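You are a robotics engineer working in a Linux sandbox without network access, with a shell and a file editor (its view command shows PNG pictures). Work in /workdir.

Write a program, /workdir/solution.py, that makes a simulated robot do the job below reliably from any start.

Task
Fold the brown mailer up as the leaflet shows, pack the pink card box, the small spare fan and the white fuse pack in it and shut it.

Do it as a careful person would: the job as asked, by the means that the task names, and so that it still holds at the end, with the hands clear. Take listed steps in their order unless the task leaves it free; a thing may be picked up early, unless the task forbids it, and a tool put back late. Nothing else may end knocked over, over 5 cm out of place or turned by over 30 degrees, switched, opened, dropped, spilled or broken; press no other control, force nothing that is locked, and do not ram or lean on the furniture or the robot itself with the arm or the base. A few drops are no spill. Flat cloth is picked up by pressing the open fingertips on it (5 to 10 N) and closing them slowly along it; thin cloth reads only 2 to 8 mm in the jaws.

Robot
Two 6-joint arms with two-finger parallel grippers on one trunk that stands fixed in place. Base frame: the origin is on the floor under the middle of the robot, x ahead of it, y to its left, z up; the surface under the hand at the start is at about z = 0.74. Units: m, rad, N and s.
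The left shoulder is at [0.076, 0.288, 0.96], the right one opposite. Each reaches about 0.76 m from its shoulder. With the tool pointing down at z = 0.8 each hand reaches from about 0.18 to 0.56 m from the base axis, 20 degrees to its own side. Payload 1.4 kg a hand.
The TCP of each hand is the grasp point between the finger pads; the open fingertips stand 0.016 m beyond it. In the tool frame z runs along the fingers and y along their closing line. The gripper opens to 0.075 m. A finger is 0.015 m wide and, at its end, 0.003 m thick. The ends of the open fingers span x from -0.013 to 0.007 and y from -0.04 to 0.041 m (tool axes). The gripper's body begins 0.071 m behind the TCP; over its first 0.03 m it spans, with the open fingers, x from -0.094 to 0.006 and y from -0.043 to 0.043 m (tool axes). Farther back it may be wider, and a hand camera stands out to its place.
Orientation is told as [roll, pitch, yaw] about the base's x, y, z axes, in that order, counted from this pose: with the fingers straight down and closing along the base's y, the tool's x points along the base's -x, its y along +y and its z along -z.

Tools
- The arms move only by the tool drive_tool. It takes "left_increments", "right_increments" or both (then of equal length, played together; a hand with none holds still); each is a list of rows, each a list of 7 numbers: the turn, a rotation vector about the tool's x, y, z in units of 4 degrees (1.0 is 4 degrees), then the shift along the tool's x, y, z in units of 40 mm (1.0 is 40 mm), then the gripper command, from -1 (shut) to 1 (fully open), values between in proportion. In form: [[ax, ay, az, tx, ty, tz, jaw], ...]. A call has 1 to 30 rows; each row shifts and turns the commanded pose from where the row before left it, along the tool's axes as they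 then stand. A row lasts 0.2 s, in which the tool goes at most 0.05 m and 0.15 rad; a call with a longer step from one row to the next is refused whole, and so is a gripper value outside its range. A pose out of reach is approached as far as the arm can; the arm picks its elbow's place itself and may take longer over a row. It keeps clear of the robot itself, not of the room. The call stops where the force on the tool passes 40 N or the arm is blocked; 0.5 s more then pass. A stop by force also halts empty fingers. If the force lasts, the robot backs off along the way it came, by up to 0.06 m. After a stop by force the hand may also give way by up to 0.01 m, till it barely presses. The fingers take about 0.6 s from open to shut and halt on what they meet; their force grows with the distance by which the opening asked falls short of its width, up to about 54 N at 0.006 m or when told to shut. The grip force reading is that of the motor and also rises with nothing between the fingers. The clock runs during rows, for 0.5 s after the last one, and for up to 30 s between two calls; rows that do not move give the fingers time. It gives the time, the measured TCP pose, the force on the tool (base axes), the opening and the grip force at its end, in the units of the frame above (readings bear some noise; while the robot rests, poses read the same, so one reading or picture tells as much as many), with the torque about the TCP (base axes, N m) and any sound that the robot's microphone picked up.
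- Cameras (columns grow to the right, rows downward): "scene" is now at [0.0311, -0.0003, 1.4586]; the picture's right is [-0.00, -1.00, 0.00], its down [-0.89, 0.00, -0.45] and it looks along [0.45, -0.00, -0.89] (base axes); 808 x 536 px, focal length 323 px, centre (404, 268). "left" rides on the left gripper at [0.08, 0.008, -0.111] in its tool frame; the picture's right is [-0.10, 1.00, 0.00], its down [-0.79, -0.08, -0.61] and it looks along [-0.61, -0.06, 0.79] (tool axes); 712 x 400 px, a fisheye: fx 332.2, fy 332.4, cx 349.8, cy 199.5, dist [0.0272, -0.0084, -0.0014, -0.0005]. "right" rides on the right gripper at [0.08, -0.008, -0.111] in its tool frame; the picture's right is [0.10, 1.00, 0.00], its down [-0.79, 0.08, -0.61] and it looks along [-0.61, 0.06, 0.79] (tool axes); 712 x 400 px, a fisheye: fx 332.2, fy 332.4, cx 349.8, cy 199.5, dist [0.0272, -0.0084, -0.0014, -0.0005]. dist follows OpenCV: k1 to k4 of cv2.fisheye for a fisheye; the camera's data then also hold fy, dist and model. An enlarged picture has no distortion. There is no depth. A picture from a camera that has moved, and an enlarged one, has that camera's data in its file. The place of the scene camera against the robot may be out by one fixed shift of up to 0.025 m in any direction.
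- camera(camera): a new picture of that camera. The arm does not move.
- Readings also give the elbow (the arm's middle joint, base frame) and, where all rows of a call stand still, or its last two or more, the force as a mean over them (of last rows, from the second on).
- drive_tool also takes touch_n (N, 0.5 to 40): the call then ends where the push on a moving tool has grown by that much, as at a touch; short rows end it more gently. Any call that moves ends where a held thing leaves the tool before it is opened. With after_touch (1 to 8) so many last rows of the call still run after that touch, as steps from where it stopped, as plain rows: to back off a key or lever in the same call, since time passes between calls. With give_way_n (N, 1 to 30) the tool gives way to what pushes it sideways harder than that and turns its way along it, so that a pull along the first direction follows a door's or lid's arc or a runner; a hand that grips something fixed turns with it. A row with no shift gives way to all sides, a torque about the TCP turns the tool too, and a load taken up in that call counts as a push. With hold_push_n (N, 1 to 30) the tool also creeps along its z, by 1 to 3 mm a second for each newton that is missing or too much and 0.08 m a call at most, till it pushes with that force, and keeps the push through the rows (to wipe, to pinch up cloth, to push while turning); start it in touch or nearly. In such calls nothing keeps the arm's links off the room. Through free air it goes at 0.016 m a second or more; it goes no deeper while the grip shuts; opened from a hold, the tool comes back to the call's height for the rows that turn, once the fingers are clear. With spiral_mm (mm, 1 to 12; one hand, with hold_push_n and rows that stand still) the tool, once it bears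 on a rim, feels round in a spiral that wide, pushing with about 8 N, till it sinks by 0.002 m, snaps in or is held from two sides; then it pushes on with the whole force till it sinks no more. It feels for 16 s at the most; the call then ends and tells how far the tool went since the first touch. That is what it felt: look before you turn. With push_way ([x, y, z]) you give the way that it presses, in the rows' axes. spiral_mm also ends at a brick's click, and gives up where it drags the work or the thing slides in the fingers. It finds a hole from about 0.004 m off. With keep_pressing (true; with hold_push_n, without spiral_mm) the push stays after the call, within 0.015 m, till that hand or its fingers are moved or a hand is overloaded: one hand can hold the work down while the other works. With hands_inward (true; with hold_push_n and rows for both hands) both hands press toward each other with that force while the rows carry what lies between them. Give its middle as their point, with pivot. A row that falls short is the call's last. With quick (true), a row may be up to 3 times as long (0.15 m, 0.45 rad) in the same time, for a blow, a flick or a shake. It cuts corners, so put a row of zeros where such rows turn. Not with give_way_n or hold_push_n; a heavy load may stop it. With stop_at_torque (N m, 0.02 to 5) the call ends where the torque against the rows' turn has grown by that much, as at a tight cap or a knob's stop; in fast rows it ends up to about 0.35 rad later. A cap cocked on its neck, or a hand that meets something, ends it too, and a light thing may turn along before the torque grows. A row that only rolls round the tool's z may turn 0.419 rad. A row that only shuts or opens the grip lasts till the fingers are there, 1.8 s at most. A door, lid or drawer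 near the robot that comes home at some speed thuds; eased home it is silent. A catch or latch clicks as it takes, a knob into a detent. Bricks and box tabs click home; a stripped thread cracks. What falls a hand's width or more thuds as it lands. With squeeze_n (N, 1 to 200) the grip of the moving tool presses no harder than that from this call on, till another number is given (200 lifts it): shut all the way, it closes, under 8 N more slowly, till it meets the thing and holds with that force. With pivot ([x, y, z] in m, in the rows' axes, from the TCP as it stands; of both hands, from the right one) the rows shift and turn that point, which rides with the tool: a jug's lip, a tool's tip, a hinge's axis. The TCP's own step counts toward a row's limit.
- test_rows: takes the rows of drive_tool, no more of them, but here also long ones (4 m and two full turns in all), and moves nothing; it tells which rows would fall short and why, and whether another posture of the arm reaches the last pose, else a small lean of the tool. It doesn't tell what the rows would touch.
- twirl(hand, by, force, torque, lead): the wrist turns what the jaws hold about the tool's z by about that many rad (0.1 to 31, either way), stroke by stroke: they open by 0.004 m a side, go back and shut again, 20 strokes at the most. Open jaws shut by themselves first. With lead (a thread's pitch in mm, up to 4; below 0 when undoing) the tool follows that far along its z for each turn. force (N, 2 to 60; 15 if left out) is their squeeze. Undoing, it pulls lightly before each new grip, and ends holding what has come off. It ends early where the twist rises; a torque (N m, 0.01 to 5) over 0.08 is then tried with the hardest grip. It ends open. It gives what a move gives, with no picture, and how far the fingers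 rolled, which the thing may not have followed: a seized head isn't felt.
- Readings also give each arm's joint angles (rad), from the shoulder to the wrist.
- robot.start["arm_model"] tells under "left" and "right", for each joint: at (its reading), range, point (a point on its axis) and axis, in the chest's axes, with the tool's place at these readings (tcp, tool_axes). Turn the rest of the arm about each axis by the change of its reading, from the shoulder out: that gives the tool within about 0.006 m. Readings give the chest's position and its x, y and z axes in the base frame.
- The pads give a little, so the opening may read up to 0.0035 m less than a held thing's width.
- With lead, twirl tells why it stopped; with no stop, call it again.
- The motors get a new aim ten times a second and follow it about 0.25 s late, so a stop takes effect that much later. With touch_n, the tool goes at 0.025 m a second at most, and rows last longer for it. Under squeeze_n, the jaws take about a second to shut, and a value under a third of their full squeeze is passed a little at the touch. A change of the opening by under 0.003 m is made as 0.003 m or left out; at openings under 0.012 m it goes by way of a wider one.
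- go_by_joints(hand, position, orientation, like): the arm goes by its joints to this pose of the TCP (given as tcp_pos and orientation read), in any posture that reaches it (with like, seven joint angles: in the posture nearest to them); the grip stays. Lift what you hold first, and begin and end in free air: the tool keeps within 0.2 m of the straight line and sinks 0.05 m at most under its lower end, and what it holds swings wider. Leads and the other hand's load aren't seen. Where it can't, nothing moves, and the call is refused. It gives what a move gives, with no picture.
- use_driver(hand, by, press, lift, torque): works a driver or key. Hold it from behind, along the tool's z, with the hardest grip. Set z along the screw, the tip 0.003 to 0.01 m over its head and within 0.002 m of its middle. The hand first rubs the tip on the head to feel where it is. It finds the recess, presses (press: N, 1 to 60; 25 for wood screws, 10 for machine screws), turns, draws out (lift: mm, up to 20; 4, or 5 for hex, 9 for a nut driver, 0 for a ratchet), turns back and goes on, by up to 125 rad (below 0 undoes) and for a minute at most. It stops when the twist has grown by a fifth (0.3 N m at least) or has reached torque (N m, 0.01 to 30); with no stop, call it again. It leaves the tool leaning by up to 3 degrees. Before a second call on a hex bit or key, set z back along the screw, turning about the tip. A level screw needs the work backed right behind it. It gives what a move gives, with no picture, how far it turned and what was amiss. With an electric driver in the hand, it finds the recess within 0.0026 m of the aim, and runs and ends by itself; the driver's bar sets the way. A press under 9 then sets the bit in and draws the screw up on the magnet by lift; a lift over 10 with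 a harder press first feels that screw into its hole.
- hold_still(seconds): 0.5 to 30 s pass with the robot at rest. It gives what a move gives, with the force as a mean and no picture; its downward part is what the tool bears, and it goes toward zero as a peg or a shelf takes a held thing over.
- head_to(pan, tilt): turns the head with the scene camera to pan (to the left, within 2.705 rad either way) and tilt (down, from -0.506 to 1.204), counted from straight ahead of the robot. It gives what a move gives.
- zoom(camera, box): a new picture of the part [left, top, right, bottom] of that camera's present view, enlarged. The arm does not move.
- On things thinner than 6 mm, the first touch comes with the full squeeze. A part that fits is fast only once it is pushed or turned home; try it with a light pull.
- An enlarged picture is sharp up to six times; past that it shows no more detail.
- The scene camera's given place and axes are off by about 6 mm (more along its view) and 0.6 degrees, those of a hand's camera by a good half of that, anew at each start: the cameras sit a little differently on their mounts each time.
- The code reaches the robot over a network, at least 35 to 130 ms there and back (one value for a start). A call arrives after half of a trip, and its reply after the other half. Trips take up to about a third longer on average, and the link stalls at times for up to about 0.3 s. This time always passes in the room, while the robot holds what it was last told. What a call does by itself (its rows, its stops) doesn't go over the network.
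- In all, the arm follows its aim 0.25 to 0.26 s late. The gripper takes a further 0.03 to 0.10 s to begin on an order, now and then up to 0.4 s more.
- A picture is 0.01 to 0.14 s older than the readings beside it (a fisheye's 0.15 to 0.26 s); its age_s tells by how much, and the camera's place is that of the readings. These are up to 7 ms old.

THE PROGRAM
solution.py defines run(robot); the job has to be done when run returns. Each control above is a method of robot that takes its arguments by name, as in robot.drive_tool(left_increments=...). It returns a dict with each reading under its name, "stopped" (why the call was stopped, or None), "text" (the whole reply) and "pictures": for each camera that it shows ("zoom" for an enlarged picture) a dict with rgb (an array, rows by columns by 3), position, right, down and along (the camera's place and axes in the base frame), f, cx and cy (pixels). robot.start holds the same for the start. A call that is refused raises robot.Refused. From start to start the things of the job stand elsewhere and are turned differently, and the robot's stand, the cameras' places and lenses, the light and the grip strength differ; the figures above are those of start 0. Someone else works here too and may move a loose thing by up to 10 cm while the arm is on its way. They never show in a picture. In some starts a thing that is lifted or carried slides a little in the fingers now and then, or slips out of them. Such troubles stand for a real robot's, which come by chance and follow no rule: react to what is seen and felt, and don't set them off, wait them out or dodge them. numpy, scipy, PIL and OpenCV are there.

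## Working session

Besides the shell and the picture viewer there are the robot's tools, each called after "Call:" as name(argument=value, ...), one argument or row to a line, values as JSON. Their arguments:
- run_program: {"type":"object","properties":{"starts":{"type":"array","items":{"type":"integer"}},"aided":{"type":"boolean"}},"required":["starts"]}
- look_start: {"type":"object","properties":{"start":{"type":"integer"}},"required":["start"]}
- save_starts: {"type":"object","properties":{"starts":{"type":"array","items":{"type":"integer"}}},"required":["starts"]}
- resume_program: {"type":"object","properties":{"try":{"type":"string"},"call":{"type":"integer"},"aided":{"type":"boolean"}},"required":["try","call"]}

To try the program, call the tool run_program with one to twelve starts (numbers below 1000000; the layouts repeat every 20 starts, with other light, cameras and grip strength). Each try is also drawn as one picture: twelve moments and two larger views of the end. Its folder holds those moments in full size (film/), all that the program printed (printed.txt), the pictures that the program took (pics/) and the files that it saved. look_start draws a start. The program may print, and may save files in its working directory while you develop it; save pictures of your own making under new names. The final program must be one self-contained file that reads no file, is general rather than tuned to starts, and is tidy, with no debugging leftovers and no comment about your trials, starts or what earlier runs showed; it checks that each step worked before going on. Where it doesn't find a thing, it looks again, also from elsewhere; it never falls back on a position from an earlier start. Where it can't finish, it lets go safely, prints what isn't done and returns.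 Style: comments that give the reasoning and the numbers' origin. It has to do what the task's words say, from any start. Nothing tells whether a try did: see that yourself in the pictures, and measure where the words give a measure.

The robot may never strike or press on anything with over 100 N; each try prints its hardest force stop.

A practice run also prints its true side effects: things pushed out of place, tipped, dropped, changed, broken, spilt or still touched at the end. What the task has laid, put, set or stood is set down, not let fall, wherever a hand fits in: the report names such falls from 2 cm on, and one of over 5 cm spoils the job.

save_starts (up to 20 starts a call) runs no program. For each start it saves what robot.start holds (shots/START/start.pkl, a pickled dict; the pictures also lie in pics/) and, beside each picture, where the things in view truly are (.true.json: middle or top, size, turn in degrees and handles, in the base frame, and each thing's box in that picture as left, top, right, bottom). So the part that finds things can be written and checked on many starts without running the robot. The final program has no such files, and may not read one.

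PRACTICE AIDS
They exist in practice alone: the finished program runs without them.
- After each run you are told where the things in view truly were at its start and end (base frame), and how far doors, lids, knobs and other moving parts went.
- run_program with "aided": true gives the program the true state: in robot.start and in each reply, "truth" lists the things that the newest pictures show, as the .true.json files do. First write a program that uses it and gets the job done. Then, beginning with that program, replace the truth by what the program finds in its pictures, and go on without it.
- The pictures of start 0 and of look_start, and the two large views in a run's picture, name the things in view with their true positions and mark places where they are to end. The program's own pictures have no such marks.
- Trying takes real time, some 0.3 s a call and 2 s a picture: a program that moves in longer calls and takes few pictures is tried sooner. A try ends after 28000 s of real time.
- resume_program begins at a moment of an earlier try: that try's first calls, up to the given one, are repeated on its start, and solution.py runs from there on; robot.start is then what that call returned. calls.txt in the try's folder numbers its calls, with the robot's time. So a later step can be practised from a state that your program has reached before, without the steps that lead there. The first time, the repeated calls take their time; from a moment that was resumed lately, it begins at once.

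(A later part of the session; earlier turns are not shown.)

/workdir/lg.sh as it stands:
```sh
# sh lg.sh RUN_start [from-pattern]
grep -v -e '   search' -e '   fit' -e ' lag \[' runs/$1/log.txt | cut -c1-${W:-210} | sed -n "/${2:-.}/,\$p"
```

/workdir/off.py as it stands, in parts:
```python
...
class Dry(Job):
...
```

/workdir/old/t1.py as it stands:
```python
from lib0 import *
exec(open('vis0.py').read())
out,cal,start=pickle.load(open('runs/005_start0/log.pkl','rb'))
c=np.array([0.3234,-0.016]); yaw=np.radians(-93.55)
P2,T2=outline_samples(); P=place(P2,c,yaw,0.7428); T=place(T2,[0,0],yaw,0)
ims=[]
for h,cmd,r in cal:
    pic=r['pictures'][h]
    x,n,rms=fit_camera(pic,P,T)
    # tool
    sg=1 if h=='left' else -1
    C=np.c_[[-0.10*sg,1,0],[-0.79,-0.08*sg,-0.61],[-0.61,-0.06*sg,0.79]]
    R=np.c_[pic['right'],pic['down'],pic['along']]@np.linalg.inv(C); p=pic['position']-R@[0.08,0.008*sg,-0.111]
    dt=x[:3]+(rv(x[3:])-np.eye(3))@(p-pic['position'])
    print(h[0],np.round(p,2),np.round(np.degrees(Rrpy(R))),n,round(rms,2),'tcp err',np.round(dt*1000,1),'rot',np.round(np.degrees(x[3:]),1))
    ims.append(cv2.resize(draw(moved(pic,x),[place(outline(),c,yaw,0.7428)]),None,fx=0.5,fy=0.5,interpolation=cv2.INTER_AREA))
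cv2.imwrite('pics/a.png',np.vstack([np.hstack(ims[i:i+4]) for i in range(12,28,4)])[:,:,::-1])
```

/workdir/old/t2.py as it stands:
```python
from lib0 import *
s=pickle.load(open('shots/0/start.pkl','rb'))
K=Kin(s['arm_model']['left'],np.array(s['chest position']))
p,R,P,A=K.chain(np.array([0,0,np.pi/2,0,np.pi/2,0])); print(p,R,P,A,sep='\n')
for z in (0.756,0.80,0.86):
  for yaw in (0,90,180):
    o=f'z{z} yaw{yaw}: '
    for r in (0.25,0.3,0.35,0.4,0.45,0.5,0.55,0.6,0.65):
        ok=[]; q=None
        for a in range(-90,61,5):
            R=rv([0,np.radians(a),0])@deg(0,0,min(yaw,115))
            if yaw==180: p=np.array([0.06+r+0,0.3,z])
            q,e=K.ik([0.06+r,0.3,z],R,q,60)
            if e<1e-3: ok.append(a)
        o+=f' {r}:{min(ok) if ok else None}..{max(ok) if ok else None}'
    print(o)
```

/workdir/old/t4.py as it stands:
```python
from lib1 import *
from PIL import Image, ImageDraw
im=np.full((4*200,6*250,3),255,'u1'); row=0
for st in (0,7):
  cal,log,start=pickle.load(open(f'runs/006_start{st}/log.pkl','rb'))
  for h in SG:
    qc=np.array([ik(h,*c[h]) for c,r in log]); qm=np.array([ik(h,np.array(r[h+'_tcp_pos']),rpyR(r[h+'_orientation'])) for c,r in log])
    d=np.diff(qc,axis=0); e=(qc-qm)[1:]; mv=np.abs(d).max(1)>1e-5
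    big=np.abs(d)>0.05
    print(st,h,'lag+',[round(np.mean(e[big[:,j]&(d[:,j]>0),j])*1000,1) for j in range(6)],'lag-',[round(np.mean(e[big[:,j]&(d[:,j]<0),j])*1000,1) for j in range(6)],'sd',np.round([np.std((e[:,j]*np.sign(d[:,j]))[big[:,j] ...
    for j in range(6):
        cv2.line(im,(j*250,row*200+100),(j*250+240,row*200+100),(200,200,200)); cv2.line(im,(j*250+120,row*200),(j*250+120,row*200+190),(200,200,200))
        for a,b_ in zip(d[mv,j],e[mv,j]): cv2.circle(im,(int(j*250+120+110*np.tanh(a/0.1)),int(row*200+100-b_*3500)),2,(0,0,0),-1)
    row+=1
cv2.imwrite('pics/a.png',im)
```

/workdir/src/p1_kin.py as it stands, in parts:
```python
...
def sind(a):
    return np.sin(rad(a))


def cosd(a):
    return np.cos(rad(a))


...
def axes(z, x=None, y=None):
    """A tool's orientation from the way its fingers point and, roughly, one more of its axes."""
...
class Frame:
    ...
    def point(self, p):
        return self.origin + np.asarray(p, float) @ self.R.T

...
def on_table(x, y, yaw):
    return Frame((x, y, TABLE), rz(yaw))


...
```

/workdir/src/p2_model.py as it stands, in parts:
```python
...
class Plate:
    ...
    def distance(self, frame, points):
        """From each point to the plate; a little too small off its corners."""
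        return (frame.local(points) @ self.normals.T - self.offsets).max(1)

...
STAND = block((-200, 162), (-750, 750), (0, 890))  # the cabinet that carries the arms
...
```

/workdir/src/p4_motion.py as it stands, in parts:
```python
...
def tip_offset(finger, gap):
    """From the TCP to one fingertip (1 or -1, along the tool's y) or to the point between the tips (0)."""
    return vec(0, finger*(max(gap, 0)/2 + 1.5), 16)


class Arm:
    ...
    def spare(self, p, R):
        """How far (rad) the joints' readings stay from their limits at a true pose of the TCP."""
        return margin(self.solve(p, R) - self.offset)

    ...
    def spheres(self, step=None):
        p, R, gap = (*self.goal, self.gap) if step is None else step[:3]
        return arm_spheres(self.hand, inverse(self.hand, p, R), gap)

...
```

```bash
cd /workdir; sh lg.sh 078_start8 '== 2' | head -40; echo; sh lg.sh 078_start0 '== 2' | head -24;  echo; sh lg.sh 078_start10 '== 2' | grep -A14 'front 75' | head -3
```

```text
== 2 fold the front wall
   seen #48 wrong229 n395 x=380(-4.4~0.1) y=-38(-0.7~0.1) yaw=-81(+0.3~0.0)
318 slid 
   stroke [379.6 -37.7 -80.7] -> [347.5   0.  -87. ] [-133.2  -53.3] [ 73.  209.3] [0.6, 3.94, 0.41, 8.39]
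   seen #49 wrong232 n348 x=380(-4.4~0.1) y=-38(-0.7~0.1) yaw=-81(+0.3~0.0)
   seen #50 wrong226 n341 x=375(-4.9~0.1) y=-36(-1.6~0.1) yaw=-80(-0.4~0.0)
   seen #51 wrong230 n319 x=362(-4.7~0.1) y=-27(-0.8~0.1) yaw=-81(+0.1~0.0)
   seen #52 wrong99 n275 x=348(-4.6~0.1) y=-11(-1.1~0.1) yaw=-83(-0.1~0.0)
      end lags [2.7 1.  2.6] [-1.5 -0.1  2.9] off by 14 4 4
   seen #53 wrong99 n328 x=348(-4.6~0.1) y=-11(-0.7~0.1) yaw=-83(-0.0~0.0)
373 slid x=353 y=-10 yaw=-83
   stroke [348.4 -10.7 -83. ] -> [347.5   0.  -87. ] [-133.2  -53.3] [ 73.  209.3] [0.56, 2.24, 0.35, 8.33]
   seen #54 wrong101 n279 x=348(-4.7~0.1) y=-11(-0.7~0.1) yaw=-83(-0.0~0.0)
   seen #55 wrong98 n280 x=348(-4.8~0.1) y=-11(-0.6~0.1) yaw=-83(-0.0~0.0)
   seen #56 wrong100 n283 x=348(-4.7~0.1) y=-11(-0.6~0.1) yaw=-83(-0.0~0.0)
      end lags [16.5  5.   3.1] [-4.9  2.2  3.3] off by 14 3 3
   seen #57 wrong98 n327 x=348(-4.2~0.1) y=-10(-1.5~0.1) yaw=-83(-0.1~0.0)
424 slid 
   seen #58 wrong35 n172 x=348(-4.2~0.1) y=-10(-1.4~0.1) yaw=-83(-0.1~0.0)
457 front 75 r[43,-38,54] g74.6 F[-2,3,1] 
458 sweep 85 f3.5 r[44,-26,56] g74.6 F[-1,2,-1] 
459 sweep 96 f0.7 r[51,-39,47] g74.6 F[-1,2,0] 
461 sweep 108 f0.0 r[51,-35,43] g74.6 F[-1,3,-1] 
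462 sweep 120 f0.0 r[51,-26,40] g74.6 F[-1,4,0] 
463 sweep 132 f0.0 r[51,-17,35] g74.6 F[-2,2,-1] 
464 sweep 143 f0.0 r[52,-13,27] g74.6 F[-1,2,-1] 
464 front top r[52,-13,27] g74.6 F[-1,2,-1] 
   seen #59 wrong158 n328 x=348(-5.1~0.1) y=-11(-0.6~0.1) yaw=-83(-0.1~0.0) front=-0(-0.1~0.9)
499 front 
499 TROUBLE the front wall does not stay up l[-471,-75,209] g75.0 F[0,-1,0] r[440,-185,210] g74.6 F[1,1,2] 
['attempt:1984', 'fold_front:1456']
   seen #60 wrong101 n328 x=348(-5.1~0.1) y=-11(-0.6~0.1) yaw=-83(-0.1~0.0)
499 slid 
   seen #61 wrong47 n169 x=348(-5.0~0.1) y=-11(-0.5~0.1) yaw=-83(-0.1~0.0)
532 front 75 r[45,-36,54] g74.6 F[0,3,-1] 
533 sweep 85 f3.5 r[43,-26,57] g74.6 F[-2,5,-1] 
534 sweep 96 f0.7 r[51,-39,47] g74.6 F[-2,3,0] 
536 sweep 108 f0.0 r[52,-35,44] g74.6 F[0,2,0] 
537 sweep 120 f0.0 r[52,-26,40] g74.6 F[-1,4,0] 
538 sweep 132 f0.0 r[52,-17,35] g74.6 F[-2,4,-1] 

== 2 fold the front wall
   seen #50 wrong0 n291 x=323(+0.4~0.1) y=-15(+1.4~0.1) yaw=-93(+0.6~0.0)
336 slid 
   stroke [323.4 -14.6 -93.4] -> [347.8   0.  -87. ] [-195.   -47.4] [101 119] [0.27, 2.05, 0.38, 2.05]
   seen #51 wrong168 n241 x=323(+0.4~0.1) y=-15(+1.4~0.1) yaw=-93(+0.6~0.0)
   seen #52 wrong30 n240 x=329(+0.3~0.1) y=-15(+1.7~0.1) yaw=-91(+0.7~0.0)
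   seen #53 wrong41 n243 x=335(+0.2~0.1) y=-15(+1.9~0.1) yaw=-89(+0.2~0.0)
   seen #54 wrong38 n245 x=344(-0.0~0.1) y=-12(+2.0~0.1) yaw=-85(+0.3~0.0)
      end lags [14.   4.4  3.1] [-4.4 -0.3  2.1] off by 14 4 4
   seen #55 wrong0 n302 x=344(+0.1~0.1) y=-12(+2.0~0.1) yaw=-85(+0.4~0.0)
387 slid x=344 y=-14 yaw=-85
   seen #56 wrong16 n191 x=344(+0.2~0.1) y=-12(+2.1~0.1) yaw=-85(+0.4~0.0)
419 front 75 r[51,-70,46] g75.0 F[-1,6,-1] front=69
420 sweep 85 f3.5 r[50,-59,47] g75.0 F[-2,8,-1] front=80
421 sweep 96 f3.8 r[50,-49,48] g75.0 F[-1,6,-2] front=93
422 sweep 108 f4.1 r[50,-35,45] g75.0 F[-1,6,0] front=112
423 sweep 120 f3.7 r[50,-26,41] g75.0 F[-1,6,-2] front=123
424 sweep 132 f3.4 r[50,-20,35] g75.0 F[-1,6,-3] front=134
425 sweep 143 f3.6 r[50,-18,33] g75.0 F[-1,6,-7] feL=-5 front=138 feR=-5
425 front top r[50,-18,33] g75.0 F[-1,6,-7] 
   seen #57 wrong0 n355 x=345(+0.4~0.1) y=-13(+1.5~0.1) yaw=-84(+0.1~0.0) front=78(-3.8~7.4)
460 front feL=-1 front=82 feR=-1
   seen #58 wrong0 n354 x=345(+0.5~0.1) y=-13(+1.4~0.1) yaw=-84(+0.1~0.0)
   seen #59 wrong0 n273 x=345(+0.5~0.1) y=-13(+1.5~0.1) yaw=-84(+0.1~0.0)

438 front 75 r[52,-71,45] g75.0 F[-2,7,-1] front=68
439 sweep 85 f3.5 r[51,-60,46] g75.0 F[-1,8,-1] front=78
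440 sweep 96 f3.9 r[51,-48,47] g75.0 F[-2,6,-2] front=93
```

```bash
cd /workdir; cat off.py ed.py; cat t1.py; cat t4.py | head -40
```

```text
# offline harness: the program with a kinematic stand-in for the robot
import glob,json,subprocess
exec(''.join(open(f).read() for f in sorted(glob.glob('src/p[1-9]*.py'))+['src/dev.py']))
LAY=pickle.load(open('lay.pkl','rb'))
def say(*a): print(*a)
def load(f):
    p={k:np.array(v) if isinstance(v,list) else v for k,v in json.load(open(f[:-4]+'.json')).items()}; p['rgb']=cv2.imread(f)[...,::-1].copy(); return p
def overlay(view,solids,im=None,col=(255,0,0)):
    im=view.rgb.copy() if im is None else im
    for p,f in solids:
        n=len(p.corners)//2
        for C in (p.corners[:n],p.corners[n:])[:1+(p.offsets[-1]>3)]:
            Q=f.point(np.vstack([np.linspace(a,b,5) for a,b in zip(C,np.roll(C,-1,0))]))
            cv2.polylines(im,[np.round(view.project(Q).clip(-2000,2000)*16).astype('i4')],True,col,1,cv2.LINE_AA,4)
    return im
def montage(ims,n=3,s=0.6,name='pics/a.png'):
    W,H=int(808*s),int(536*s); o=[]
    for a in ims:
        k=min(W/a.shape[1],H/a.shape[0]); a=cv2.resize(a,None,fx=k,fy=k,interpolation=cv2.INTER_AREA); z=np.zeros((H,W,3),'u1'); z[:min(H,a.shape[0]),:min(W,a.shape[1])]=a[:H,:W]; o.append(z)
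    while len(o)%n: o.append(o[0]*0)
    cv2.imwrite(name,np.vstack([np.hstack(o[i:i+n]) for i in range(0,len(o),n)])[...,::-1])
def fit_mailer(v,st,sp): return {**st,'lid':90},{},None
class Fake:
    Refused=ZeroDivisionError
    def __init__(s,n): s.start=pickle.load(open(f'shots/{n}/start.pkl','rb')); s.calls=0; s.rows=0
def fake_table(edge,left=475,right=516,leaflet=420):
    t=Table.__new__(Table); t.edge=edge; t.ends=dict(left=left,right=right); t.leaflet=block((edge+leaflet,1200),(-200,200),(TABLE,1100))
    t.bare=((MAP[...,0]>edge)&(MAP[...,0]<edge+leaflet)&(MAP[...,1]<left)&(MAP[...,1]>-right)).astype('u1'); return t
class Dry(Job):
    def __init__(s,n,edge=None):
        Job.__init__(s,Fake(n)); L=LAY[n]; s.mailer=dict(L['blank']); s.table=fake_table(edge or L['edge']); s.quiet=True; s.worst={}; s.tag=''
        for it in s.items: it.pose=vec(*L['items'].get(it.name,(500,-280,10)))
    def drive(s,paths,options=None):
        for h,p in paths.items():
            a=s.arms[h]; a.rows(p); a.measured=a.sent=a.goal; a.opening=a.gap if a.gap>=0 else s.carried[0].width(s.carried[2]) if s.carried else 9 if s.mailer.get('outerR',0)>80 and h=='right' and not s.mailer.get('wingL') and not s.mailer.get('outerL') else 2; a.lag=a.lag*0
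        s.robot.calls+=1; s.robot.rows+=len(p); s.sounds.append('click'); return dict(text='',stopped=None)
    def wait(s,t): s.robot.rows+=5*t
    def look(s,**k): s.robot.rows+=25; s.doubts=[]
    def find(s,item): pass
    def has_arrived(s,item): return item.pose is None
    def seen(s,*a): pass
    def rep(s,*a,**k):
        s.tag=a[0]
        if not s.quiet: print(a[0])
    def mark(s,n): pass
    def found(s,*a): pass
    def hand_view(s,h): return None,None
    def overview(s): return None
    def check(s,paths):
        n=max(map(len,paths.values()))
        for k in sorted(set(list(range(0,n,3))+[n-1])):
            S={h:s.arms[h].spheres(paths[h][k] if h in paths else None) for h in SIDE}
            v=dict(hands=clearance(S['left'],(),S['right']),stand=min(clearance(a,[STAND]) for a in S.values()),walls=min(clearance(a,s.table.solids()[2:]) for a in S.values()))
            if not paths[list(paths)[0]][k] is None: v.update({'q'+h[0]:100*s.arms[h].spare(*paths[h][k][:2]) for h in paths})
            for a,b in v.items(): s.worst[a]=min(s.worst.get(a,(999,'')),(b,s.tag))
    def show(s): o=' '.join(f'{k}:{v:.0f}@{t}' for k,(v,t) in sorted(s.worst.items(),key=lambda e:e[1][0])[:4]); s.worst={}; return o
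def sub(f,a,b):
    s=open(f).read(); assert s.count(a)==1,(f,a,s.count(a)); open(f,'w').write(s.replace(a,b))
def cut(f,a,z,b):
    s=open(f).read(); i=s.index(a); j=len(s) if z is None else s.index(z,i); open(f,'w').write(s[:i]+b+s[j:])
K,M,S,O,C,L,F,P,J,D=['src/'+n for n in ('p1_kin.py','p2_model.py','p3_see.py','p4_motion.py','p5_cell.py','p6_slide.py','p7_fold.py','p8_pack.py','p9_job.py','dev.py')]
from off import *
import off
def go(n):
    c=Dry(n); tab=c.table
    def T(view):
        t=fake_table(tab.edge)
        for p,f in mailer_solids(c.mailer)+[i.solid() for i in c.items if i.pose is not None]:
            t.bare[p.distance(f,(MAP+1.4*UP).reshape(-1,3)).reshape(MAP.shape[:2])<0]=0
        return t
    class TT(Table):
        def __new__(cls,view=None): return T(view) if view is None and busy else object.__new__(cls)
    off.fit_item=lambda v,i,p:p
    off.Table=lambda v:(setattr(off,'Table',Table),T(v),setattr(off,'Table',fn))[1]; fn=off.Table
    for name,step in c.steps()[1:]:
        t=time.time(); r=c.robot.rows
        try: step()
        except Trouble as e: print(n,name,'TROUBLE',e,traceback.format_exc().split('\n')[3::3]); break
        print(n,name,round(time.time()-t),round((c.robot.rows-r)*.2),c.show())
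    off.Table=Table
for n in map(int,sys.argv[1:]): go(n)
from off import *
import off
off.say=lambda *a:0
ERR=[(vec(0,0,0,.04,.03,.05),vec(-12,0,0,0,0,0)),(vec(0,0,0,-.04,-.03,-.05),vec(12,0,0,0,0,0))]
class T(Dry):
    def travel(s,hand,frame,goal):
        a=s.arms[hand]; e=a.plan([dict(goal,n=1)],frame)[-1]; a.goal=a.sent=e[:2]; a.gap=e[2]; s.move(frame,**{hand:[dict(n=1)]})
    def park(s,*hs):
        for h in hs or SIDE: s.travel(h,WORLD,s.parked(h))
    def move(s,frame,options=None,**ways):
        paths={h:s.arms[h].plan(w,frame) for h,w in ways.items()}; n=max(map(len,paths.values()))
        for p in paths.values(): p+=[p[-1]]*(n-len(p))
        for k in sorted(set(list(range(0,n,4))+[n-1])):
            S={h:s.arms[h].spheres(paths[h][k] if h in paths else None) for h in SIDE}
            v=dict(hands=clearance(S['left'],(),S['right']),stand=min(clearance(a,[STAND]) for a in S.values())-5,leaf=min(clearance(a,[s.table.leaflet]) for a in S.values()))
            for h in paths:
                p,R=paths[h][k][:2]; m=[]
                for o,b in ERR:
                    q=inverse(h,p-b[:3],R)-o; m.append(margin(q))
                v['q'+h[0]]=100*min(m)+10
            for a,b in v.items(): s.worst[a]=min(s.worst.get(a,(999,'')),(b,s.tag))
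        for h,p in paths.items():
            a=s.arms[h]; a.goal=a.measured=a.sent=p[-1][:2]; a.gap,a.push=p[-1][2:4]; a.opening=a.gap if a.gap>=0 else 9 if s.side and h=='right' else 2
        s.sounds.append('click')
    def held_box(s): return s.box
    def carry(s,goal,lift=6,outward=0):
        s.expect(on_table(*s.goal)); h=s.hold; s.travel(h.hand,s.box.mirrored(h.s),dict(h.pose(lift,outward),gap=-5)); s.move_holder(h.pose())
    def take(s,hold): s.hold=hold
    def slide_blank(s,goal,f): s.expect(on_table(*s.goal))
c=T(7); UPR=dict(front=87,back=85,lid=-12)
def take_too(c,hold): c.travel(hold.hand,c.box.mirrored(hold.s),dict(backed_off(hold.pose(),70),gap=45)); c.move(c.box.mirrored(hold.s),**{hold.hand:[hold.pose()]})
ST=dict(front=(lambda:(c.fold_front(),take_too(c,c.hold)),{}),crease=(c.crease_back,dict(front=87)),back=(c.fold_back,dict(front=87,back=24)),
 right=(lambda:(c.fold_side(1),take_too(c,side_hold())),UPR),left=(lambda:c.fold_side(-1),UPR),wing=(lambda:(c.fold_wing(1)),UPR),close=(lambda:(c.crease_tuck(),c.shut_lid()),dict(UPR,lid=-17)))
def ev(name,pose,edge=250):
    c.table=fake_table(edge,700,700,400); c.park(); c.worst={}; c.goal=vec(*pose); c.side=name=='left'; c.hold=None; c.mailer=dict(ST[name][1],x=0,y=0,yaw=0); c.expect(on_table(*pose))
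    if name=='back': c.mailer['back']=24
    ST[name][0](); return min(v for v,t in c.worst.values())
def best(name,xs,ys,yaws,edge,ok=lambda p:True):
    R=sorted(((ev(name,p,edge),p) for p in itertools.product(xs,ys,yaws) if ok(p)),reverse=True)
    for v,p in R[:3]: ev(name,p,edge); print(name,edge,p,c.show(),flush=True)
```

```bash
cd /workdir; grep -v -e '   search' -e '   fit' runs/078_start1/log.txt | sed -n '/== 2/,$p' | grep -v ' lag \[' | grep -v '   seen' | cut -c1-170 | head -70
```

```text
== 2 fold the front wall
262 slid 
   stroke [555.7 -90.3  70.4] -> [502.2 -55.9  10.4] [ 73.  209.3] [-133.2  -53.3] [0.2, 2.06, 0.3, 3.09]
      end lags [-6.9  1.3  3. ] [ 0.6 -0.5  1.6] off by 7 9 9
328 slid x=493 y=-54 yaw=11
   stroke [496.1 -55.7  10.6] -> [458.  -29.9  -7.4] [ 73.  209.3] [ -60 -115] [0.22, 2.31, 0.17, 3.11]
      end lags [-3.2 -0.7  2.8] [0.4 4.3 1.1] off by 11 5 5
397 slid x=462 y=-31 yaw=-4
   stroke [465.5 -32.7  -4.1] -> [475.1 -53.   -4.1] [ 73.  209.3] [-73.  209.3] [0.23, 2.3, 0.45, 8.43]
      end lags [-3.4  3.1  0.7] [ 3.4 -8.6  0.6] off by 10 3 3
   TIGHT hands,stand,leaflet [  9. 107.  74.]
476 slid x=473 y=-43 yaw=-2
   stroke [476.3 -44.5  -2.4] -> [494.7 -20.3 -32.4] [-73.  209.3] [ -60 -115] [0.38, 1.81, 0.36, 1.77]
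      end lags [-0.   1.2  3.2] [-4.3  0.2 -1.4] off by 20 6 6
542 slid x=503 y=-31 yaw=-28
   stroke [506.6 -33.  -28.4] -> [491.9 -78.1 -28.4] [ 35.  270.5] [-133.2   53.3] [0.24, 7.3, 0.22, 5.97]
      end lags [-1.3  2.2  1. ] [-0.8 -1.   0.6] off by 16 4 4
621 slid y=-73 yaw=-25
   stroke [506.  -75.4 -25.1] -> [533.4 -51.2 -43.1] [-101  119] [ -60 -115] [0.59, 1.79, 0.42, 1.73]
      end lags [-2.1  0.4  1. ] [-0.3 -1.   1.8] off by 21 5 5
694 slid x=526 y=-37 yaw=-36
694 TROUBLE there is no way to slide the blank l[-550,228,211] g0.0 F[-1,-3,0] r[-5,-531,212] g0.0 F[-4,0,-1] 
['attempt:1984', 'fold_front:1427', 'slide_blank:1252', 'next_stroke:1213']
694 slid 
   stroke [529.1 -39.5 -35.6] -> [517.1 -81.6 -35.6] [-73.  209.3] [-133.2  -53.3] [0.21, 4.13, 0.2, 4.33]
      end lags [ 1.4 -0.3  2.8] [ 1.9 -1.1  1. ] off by 6 3 3
788 slid x=518 y=-84
   stroke [521.9 -86.6 -35.1] -> [537.1 -77.2 -35.1] [-73.  209.3] [  60 -115] [0.05, 3.0, 0.14, 2.04]
      end lags [-2.2 -4.5  3.9] [-2.1  2.1  2.4] off by 3 3 3
864 slid x=533 y=-78 yaw=-34
   stroke [536.6 -80.8 -34. ] -> [555.1 -71.7 -34. ] [-133.2   53.3] [ -60 -115] [0.27, 2.8, 0.35, 2.45]
      end lags [-2.4 -4.5  3.1] [4.6 3.4 1.9] off by 10 3 3
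933 slid x=545 y=-76 yaw=-32
   stroke [549.  -78.4 -32.2] -> [555.2 -67.5 -32.2] [-133.2   53.3] [ -60 -115] [0.2, 4.0, 0.35, 2.3]
      end lags [-3.5 -3.6  2.8] [3.1 1.1 1.9] off by 8 3 3
998 slid x=548 y=-73
   stroke [552.  -74.9 -32.2] -> [ 531.1 -138.   -32.2] [-35.  270.5] [-133.2  -53.3] [0.25, 7.7, 0.22, 4.7]
      end lags [-4.1  0.3  1. ] [-2.3 -6.1  1.4] off by 37 3 4
1064 slid x=551 y=-82
   stroke [554.5 -84.1 -30.9] -> [600.4 -61.5 -48.9] [-101  119] [  60 -115] [0.43, 1.81, 0.08, 2.52]
      end lags [-0.4  0.2  1.4] [3.8 8.2 2.5] off by 31 3 5
1126 slid y=-79
   stroke [554.9 -81.9 -30.9] -> [ 564.  -118.8  -30.9] [-73.  209.3] [-133.2  -53.3] [0.14, 2.93, 0.26, 3.45]
      end lags [3.6 0.9 4.1] [-3.9  5.   1.7] off by 6 3 3
1192 slid x=563 y=-123 yaw=-29
   stroke [ 566.5 -126.2  -29. ] -> [593.  -95.3 -29. ] [-133.2  -53.3] [  60 -115] [0.09, 4.34, 0.49, 1.96]
      end lags [4.  0.2 2.4] [-4.8 -1.7  0.2] off by 16 3 3
1260 slid x=580 y=-102 yaw=-33
   stroke [ 583.2 -104.5  -33.3] -> [ 581.  -119.8  -33.3] [-73.  209.3] [-133.2  -53.3] [0.49, 5.31, 0.26, 4.61]
      end lags [2.5 0.4 4.5] [-0.2 -3.9  1.4] off by 3 3 3
1332 slid x=577 y=-120
1332 TROUBLE there is no way to slide the blank l[-634,282,212] g0.0 F[-1,-1,0] r[-111,-491,211] g0.0 F[-4,0,-1] 
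['attempt:1984', 'fold_front:1427', 'slide_blank:1252', 'next_stroke:1213']
1332 slid 
   stroke [ 580.4 -123.   -34.1] -> [ 585.2 -130.8  -34.1] [-101  119] [  60 -115] [0.46, 2.11, 0.08, 3.32]
      end lags [-1.2 -0.8  1.2] [ 1.1 -1.1  2.6] off by 10 3 3
1426 slid 
1426 TROUBLE there is no way to slide the blank l[-633,282,213] g0.0 F[-1,-2,-1] r[-109,-492,211] g0.0 F[-3,-1,-1] 
['attempt:1984', 'fold_front:1427', 'slide_blank:1252', 'next_stroke:1213']
```

```bash
cd /workdir; for s in 0 2 3 4 5 6 7 8 9 10 11; do echo "-- $s"; sed -n '/== 2/,/front 75/p' runs/078_start$s/log.txt | grep -e stroke -e 'end lags' | cut -c4-150 | sed 's/  */ /g' | paste - - ; done
```

```text
-- 0
stroke [323.4 -14.6 -93.4] -> [347.8 0. -87. ] [-195. -47.4] [101 119] [0.27, 2.05, 0.38, 2.05]	 end lags [14. 4.4 3.1] [-4.4 -0.3 2.1] off by 14 4 4
-- 2
stroke [ 489.2 -117.4 -109.8] -> [473.5 -0. -87. ] [-133.2 -53.3] [101 119] [0.36, 5.58, 0.34, 2.67]	 end lags [ 0.4 -0.7 1.8] [-1. 0.2 3.3] off by 28 6 7
stroke [473.2 -46.8 -88.6] -> [473.5 0. -87. ] [-220.3 -28. ] [133.2 53.3] [0.07, 3.19, 0.21, 2.6]	 end lags [-2. -1.8 2. ] [-0.4 -2.7 2.9] off by 3 4 4
-- 3
stroke [ 373.2 48.2 -145.2] -> [347.5 0. -87. ] [-133.2 -53.3] [133.2 53.3] [0.24, 2.32, 0.47, 2.23]	 end lags [-6. -4. 1.8] [-1.9 -2.4 1.7] off by 11 7 7
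stroke [335.7 4.6 -92.4] -> [347.5 -0. -87. ] [-133.2 53.3] [101 119] [0.2, 3.19, 0.38, 2.48]	 end lags [ 0.1 -3.7 2.9] [1.2 1.1 0.4] off by 8 3 3
stroke [343.2 1.2 -89.7] -> [347.5 0. -87. ] [-220.3 -28. ] [101 119] [0.15, 3.5, 0.37, 2.56]	 end lags [ 3. -7.4 3. ] [-3. 2.9 1.7] off by 6 3 3
stroke [344.4 0.9 -89.2] -> [347.5 0. -87. ] [-220.3 -28. ] [101 119] [0.15, 3.48, 0.37, 2.6]	 end lags [ 3.4 -7.5 3. ] [ 0.6 -0.8 2.3] off by 6 3 3
stroke [344.3 0.9 -89.2] -> [347.5 0. -87. ] [-220.3 -28. ] [101 119] [0.15, 3.47, 0.37, 2.6]	 end lags [ 3.4 -8.9 3. ] [2. 0. 2.4] off by 6 3 3
stroke [344.3 1. -89.2] -> [347.5 0. -87. ] [-220.3 -28. ] [101 119] [0.15, 3.45, 0.37, 2.6]	 end lags [ 5.1 -7.8 3.2] [ 0.7 -1.7 2.4] off by 6 3 3
-- 4
stroke [ 482.8 -51.8 -121.1] -> [377.5 -0. -87. ] [-133.2 -53.3] [ 73. 209.3] [0.32, 4.3, 0.42, 4.85]	 end lags [ 0.3 -0.3 2.5] [ 1.6 -6. 2.5] off by 6 8 8
-- 5
stroke [517.8 3.6 63. ] -> [447.1 -19.8 3. ] [ 73. 209.3] [-133.2 -53.3] [0.3, 1.69, 0.49, 2.18]	 end lags [-2.1 0. 3.3] [ 7.9 -5.2 0.1] off by 11 8 8
stroke [435.7 -16. 2.4] -> [381.1 -0.4 -57.6] [133.2 53.3] [ 60 -115] [0.62, 4.03, 0.06, 3.01]	 end lags [-1.4 2.5 0.5] [-1.8 0.6 1.4] off by 46 3 7
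stroke [434.4 -19.9 0.8] -> [376.6 50.6 -44.2] [-73. 209.3] [133.2 -53.3] [0.38, 1.72, 0.32, 5.74]	 end lags [-2.2 2.4 2.8] [-0.2 1.3 1.2] off by 8 7 7
stroke [375.9 43.2 -44. ] -> [368.5 -0. -87. ] [-133.2 53.3] [133.2 -53.3] [0.55, 1.82, 0.25, 4.02]	 end lags [-0.7 -0. 2.1] [-2.8 1.2 0.6] off by 11 8 8
-- 6
stroke [ 470.3 -130.1 -107. ] -> [431.5 0. -87. ] [-133.2 -53.3] [101 119] [0.41, 5.09, 0.24, 2.79]	 end lags [1.2 0.4 3.5] [1. 0.2 2. ] off by 24 8 8
-- 7
stroke [470.2 -14.7 -83.9] -> [377.5 0. -87. ] [-133.2 -53.3] [101 119] [0.42, 4.36, 0.41, 7.79]	 end lags [-0.4 -1.9 2. ] [-0.7 2.2 1.8] off by 26 5 5
stroke [394.3 -7.8 -94.8] -> [377.5 0. -87. ] [-220.3 -28. ] [ 73. 209.3] [0.02, 3.18, 0.43, 4.39]	 end lags [ 1.5 -0.3 2.2] [-3.6 11.2 3.4] off by 10 4 4
-- 8
stroke [379.6 -37.7 -80.7] -> [347.5 0. -87. ] [-133.2 -53.3] [ 73. 209.3] [0.6, 3.94, 0.41, 8.39]	 end lags [2.7 1. 2.6] [-1.5 -0.1 2.9] off by 14 4 4
stroke [348.4 -10.7 -83. ] -> [347.5 0. -87. ] [-133.2 -53.3] [ 73. 209.3] [0.56, 2.24, 0.35, 8.33]	 end lags [16.5 5. 3.1] [-4.9 2.2 3.3] off by 14 3 3
-- 9
stroke [ 399.2 -112.4 -77.7] -> [365.5 -0. -87. ] [-133.2 -53.3] [ 73. 209.3] [0.52, 3.44, 0.48, 6.09]	 end lags [0.3 2.2 2.1] [-4.1 3.7 2.8] off by 16 6 6
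-- 10
stroke [430.5 -64.1 -75.1] -> [349.2 -0. -87. ] [-73. 209.3] [133.2 -53.3] [0.47, 10.4, 0.44, 2.27]	 end lags [-1.2 -1.8 0.4] [-0.5 0.9 1.1] off by 28 5 6
stroke [392.1 -17.7 -88.1] -> [349.2 0. -87. ] [-133.2 -53.3] [ 73. 209.3] [0.44, 3.99, 0.47, 8.2]	 end lags [-1.9 -1.1 2.2] [-1.2 0.7 2.2] off by 4 4 4
-- 11
stroke [ 390.7 -78.6 -106.1] -> [347.5 -0. -87. ] [-133.2 -53.3] [ 73. 209.3] [0.46, 4.24, 0.3, 3.33]	 end lags [ 2.1 -0.2 1.8] [-2.6 0.5 2. ] off by 13 6 6
stroke [348.7 -9.7 -83.4] -> [347.5 -0. -87. ] [-133.2 -53.3] [ 73. 209.3] [0.55, 2.27, 0.35, 8.31]	 end lags [13.4 3.8 2.4] [-3.5 1.6 2.4] off by 12 3 3
```

```bash
cd /workdir; cat src/p1_kin.py | sed -n 1,190p; cat t2.py
```

```text
"""Folds the brown mailer, packs the card box, the fan and the fuse pack in it and shuts it.

Lengths are in mm, forces in N and angles in degrees; only joint angles and rotation vectors are
in rad. The mailer's frame lies on the table under the middle of its base: u runs to the right as
seen from the front wall, v toward the lid.

Two facts shape nearly every step. The arms are soft and their readings are off by about 10 mm, so
they are first calibrated against the flat blank, and forces are set by commanding the deflection
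that goes with them. And a crease springs back: held at an angle A it comes to rest near
0.65 (A - 11), so whatever has to stand upright by itself is first folded to 145 or more.
"""
import functools
import itertools
import re

import cv2
import numpy as np
from scipy.optimize import least_squares, nnls
from scipy.spatial.transform import Rotation

SIDE = {'left': 1, 'right': -1}
TABLE = 740.0


class Trouble(Exception):
    """A step did not go as it should. Whoever catches this lets go, looks and tries again."""


# ---------------------------------------------------------------------------------------- geometry

rad = np.radians


def vec(*a):
    return np.array(a, float)


def sind(a):
    return np.sin(rad(a))


def cosd(a):
    return np.cos(rad(a))


def wrap(a, period=360):
    return (a + period/2) % period - period/2


def turn(v):
    return cv2.Rodrigues(np.asarray(v, float))[0]


def rotvec(R):
    return Rotation.from_matrix(R).as_rotvec()


def rx(a):
    return turn((rad(a), 0, 0))


def ry(a):
    return turn((0, rad(a), 0))


def rz(a):
    return turn((0, 0, rad(a)))


def axes(z, x=None, y=None):
    """A tool's orientation from the way its fingers point and, roughly, one more of its axes."""
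    z = vec(*z)/np.linalg.norm(z)
    x = np.cross(y, z) if x is None else vec(*x)
    x -= z*(x @ z)
    x /= np.linalg.norm(x)
    return np.c_[x, np.cross(z, x), z]


def leaning(bearing, lean, roll=0):
    """A tool whose hand leans from the vertical toward that bearing; at roll 0 its camera is on that side."""
    return rz(bearing) @ ry(lean) @ np.diag([1., -1, -1]) @ rz(roll)


class Frame:
    def __init__(self, origin, R):
        self.origin, self.R = vec(*origin), R

    def point(self, p):
        return self.origin + np.asarray(p, float) @ self.R.T

    def local(self, p):
        return (p - self.origin) @ self.R

    def nudged(self, by):
        return Frame(self.origin + by[:3], turn(by[3:]) @ self.R)

    def nudge_to(self, other):
        return np.r_[other.origin - self.origin, rotvec(other.R @ self.R.T)]

    def times(self, other):
        return Frame(self.point(other.origin), self.R @ other.R)

    def inverted(self):
        return Frame(-self.origin @ self.R, self.R.T)

    def mirrored(self, s):
        """Moves are written for the mailer's right side (s = 1); in this frame they serve the left one (-1) too."""
        return Frame(self.origin, self.R*(s, 1, 1))


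def bearing_of(v):
    return np.degrees(np.arctan2(v[1], v[0]))


def on_table(x, y, yaw):
    return Frame((x, y, TABLE), rz(yaw))


def flat_pose(frame):
    return vec(*frame.origin[:2], bearing_of(frame.R[:, 0]))


WORLD = Frame((0, 0, 0), np.eye(3))
UP = vec(0, 0, 1)


# -------------------------------------------------------------------------------------- kinematics
# The robot's arm model in closed form: a turn about the vertical, three pitches, a yaw and a roll.

DOWN = np.diag([-1., 1, -1])
FLANGE = np.array([[0, 0, 1.], [0, 1, 0], [-1, 0, 0]])
WRIST = vec(44, 0, 166.3)  # from the wrist's centre to the TCP, in tool axes
STRAIGHT = np.arctan2(60, 245)  # the elbow's angle when the arm is stretched out
# The joints' ranges; the elbow is kept 0.14 short of straight.
LIMITS = np.array([(-2.5831, 3.0194), (-1.5359, 2.0595), (0.38, 3.0543),
                   (-1.5359, 1.5359), (0.0349, 3.1067), (-2.0595, 2.0595)])


def shoulder(hand):
    return vec(60, 300*SIDE[hand], 960)


def chain(hand, q):
    """The TCP's place and axes, and for each joint a point on its axis and that axis."""
    s, a = SIDE[hand], np.degrees(q)
    base = rz(-s*a[0])
    upper, fore, link = (base @ ry(pitch) for pitch in np.cumsum(a[1:4]) - (0, 90, 90))
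    knuckle = link @ rz(s*(a[4] - 90))
    R = knuckle @ rx(-s*a[5]) @ FLANGE
    P = np.cumsum([shoulder(hand), 20*base[:, 0], 264*upper[:, 2], fore @ (245, 0, 60), 74*link[:, 0], (0, 0, 0)], 0)
    return P[5] + R @ WRIST, R, P, np.array([-s*UP, *[base[:, 1]]*3, s*link[:, 2], -s*knuckle[:, 0]])


def forward(hand, q):
    return chain(hand, q)[:2]


def inverse(hand, p, R):
    """The joint angles for a TCP pose; beyond reach, those that stretch the arm toward it."""
    s, w = SIDE[hand], p - R @ WRIST - shoulder(hand)
    bearing = np.arctan2(w[1], w[0])
    M = turn(-bearing*UP) @ R @ FLANGE.T
    pitch = (np.arctan2(-M[2, 0], M[0, 0]) + np.pi/2) % (2*np.pi) - np.pi/2
    yaw = np.arcsin(np.clip(M[1, 0], -1, 1))
    roll = (turn((0, pitch, 0)) @ turn(yaw*UP)).T @ M[:, 1]
    r, z = np.hypot(w[0], w[1]) - 20 - 74*np.cos(pitch), w[2] + 74*np.sin(pitch)
    upper, fore = 264, np.hypot(245, 60)
    bend = np.arccos(np.clip((r*r + z*z - upper**2 - fore**2)/(2*upper*fore), -1, 0.99))
    q2 = np.arctan2(r, z) - np.arctan2(fore*np.sin(bend), upper + fore*np.cos(bend))
    q3 = bend + STRAIGHT
    return vec(-s*bearing, q2, q3, pitch - q2 - q3 + np.pi/2, np.pi/2 + s*yaw, -s*np.arctan2(roll[2], roll[1]))


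def margin(q):
    """How far (rad) the joints are from their limits. Of the reach that is left, 200 mm count as 1 rad."""
    return min((q - LIMITS[:, 0]).min(), (LIMITS[:, 1] - q).min(), 2.58*(0.9975 - np.cos((q[2] - STRAIGHT)/2)))


def within_limits(q):
    return np.clip(q, LIMITS[:, 0] + 0.01, LIMITS[:, 1] - 0.01)


def weight_load(hand, q):
    """The torque of the arm's weight on each joint, as a share of its usual size. The masses (kg) are estimates."""
    _, R, P, A = chain(hand, q)
    centres = np.vstack([(P[1:4] + P[2:5])/2, P[4] + R @ (0, 0, 10), P[4] + R @ (8, 0, 85)])
    moments = np.cross(centres[None] - P[:, None], -9.81e-3*UP)*vec(1.4, 1.0, 0.45, 0.4, 0.75)[:, None]
    return np.triu(np.einsum('jkd,jd->jk', moments, A), -1).sum(1)/(1, 6, 5, 1.5, 0.5, 0.1)


from off import *
import off
off.say=lambda *a:LOG.append(a)
rng=np.random.default_rng(int(sys.argv[1]))
for n in range(int(sys.argv[2])):
    LOG=[]; c=Dry(n%20)
    if n>=20 or int(sys.argv[1]):
        e=rng.choice([250,300,350,400]); c.table=fake_table(e,leaflet=rng.uniform(390,460)); yaw=rng.uniform(-180,180); p=blank_pose((e+rng.uniform(150,200)-(e-250)*.2,rng.uniform(-150,120)),yaw); c.mailer=dict(zip(('x','y','yaw'),p))
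    for it,p in zip(c.items,((410,-350,0),(410,350,0),(410,-455,90))):
        it.pose=vec(*p)
        while clearance(np.array([[*it.pose[:2],TABLE,45]]),mailer_solids(c.mailer))<0: it.pose[1]*=1.05
    t=time.time(); p0=flat_pose(c.box); e=c.table.edge
    least,most=max(e-50,231),max(e-10,240)
    def there():
        x,y,_=c.box.point((50,-115,0)); return least<x<most and abs(y+50)<45 and abs(flat_pose(c.box)[2]+87)<6
    try: c.slide_blank(vec((least+most)/2+112,0,-87),there); r='ok'
    except Trouble as x: r=str(x)
    print(n,e,p0,r,sum('stroke' in a[0] for a in LOG),round(time.time()-t),[a[1:] for a in LOG if 'CLOSE' in a[0]],flat_pose(c.box) if r!='ok' else '',flush=True)
```

```bash
cd /workdir; cat > t_.py <<'E'
from off import *
c=Dry(8)
for hand,u in (('right',50),):
  for side in (-0.6,-0.4,-0.2,0,0.2):
    for pitch in (10,13.5,17):
        o=[]
        for x in (215,225,235):
            box=on_table(x+112,0,-87); R=box.R@axes((side,sind(pitch),-cosd(pitch)),x=(1,0,0))
            tip=box.point((u,-124,-13)); p=tip-R@tip_offset(1,75); a=c.arms[hand]
            S=a.spheres((p,R,75)); d=STAND[0].distance(STAND[1],S[:,:3])-S[:,3]; k=d.argmin()
            o.append(f'{d[k]:.0f}(#{len(S)-k} z{S[k,2]:.0f}) q{a.spare(p,R):.2f}')
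        print(side,pitch,*o)
E
python3 t_.py; grep -h 'out of reach' runs/0[4-7]*/log.txt | cut -c1-200 | sort | uniq -c | sort -rn | head
```

```text
-0.6 10 3(#131 z839) q0.42 13(#131 z839) q0.45 23(#131 z839) q0.48
-0.6 13.5 -4(#131 z836) q0.38 6(#131 z836) q0.40 16(#131 z836) q0.43
-0.6 17 -10(#131 z833) q0.34 -0(#131 z833) q0.36 10(#131 z833) q0.39
-0.4 10 4(#131 z831) q0.54 14(#131 z831) q0.57 24(#131 z831) q0.60
-0.4 13.5 -3(#131 z829) q0.50 7(#131 z829) q0.53 17(#131 z829) q0.55
-0.4 17 -9(#131 z826) q0.46 1(#131 z826) q0.49 11(#131 z826) q0.51
-0.2 10 5(#131 z819) q0.71 15(#131 z819) q0.73 25(#131 z819) q0.76
-0.2 13.5 -1(#131 z817) q0.67 9(#131 z817) q0.69 19(#131 z817) q0.71
-0.2 17 -8(#10 z918) q0.63 -0(#10 z918) q0.65 10(#10 z918) q0.67
0 10 7(#131 z803) q0.91 17(#131 z803) q0.93 27(#131 z803) q0.95
0 13.5 1(#10 z913) q0.87 11(#10 z913) q0.89 21(#10 z913) q0.91
0 17 -10(#10 z913) q0.84 -0(#10 z913) q0.86 10(#10 z913) q0.88
0.2 10 10(#131 z783) q0.86 20(#131 z783) q0.84 30(#131 z783) q0.82
0.2 13.5 2(#10 z902) q0.89 12(#10 z902) q0.87 22(#10 z902) q0.85
0.2 17 -9(#10 z901) q0.92 1(#10 z901) q0.90 11(#10 z901) q0.88
      3    NOTE left hand out of reach, approached as far as the arm can: row 5 (row 5: the arm would meet the robot's body; short by 0.005 m and 0.017 rad)
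      1    NOTE right hand out of reach, approached as far as the arm can: row 2 (row 2: the arm would meet the other arm; short by 0.011 m and 0.017 rad)
      1    NOTE right hand out of reach, approached as far as the arm can: row 2 (row 2: the arm would meet the other arm; short by 0.01 m and 0.035 rad)
      1    NOTE right hand out of reach, approached as far as the arm can: row 2 (row 2: the arm would meet the other arm; short by 0.009 m and 0.035 rad)
      1    NOTE right hand out of reach, approached as far as the arm can: row 1 (row 1: the arm would meet the robot's body; short by 0.007 m and 0.0 rad)
      1    NOTE right hand out of reach, approached as far as the arm can: row 1 (row 1: the arm would meet the other arm; short by 0.011 m and 0.052 rad)
```

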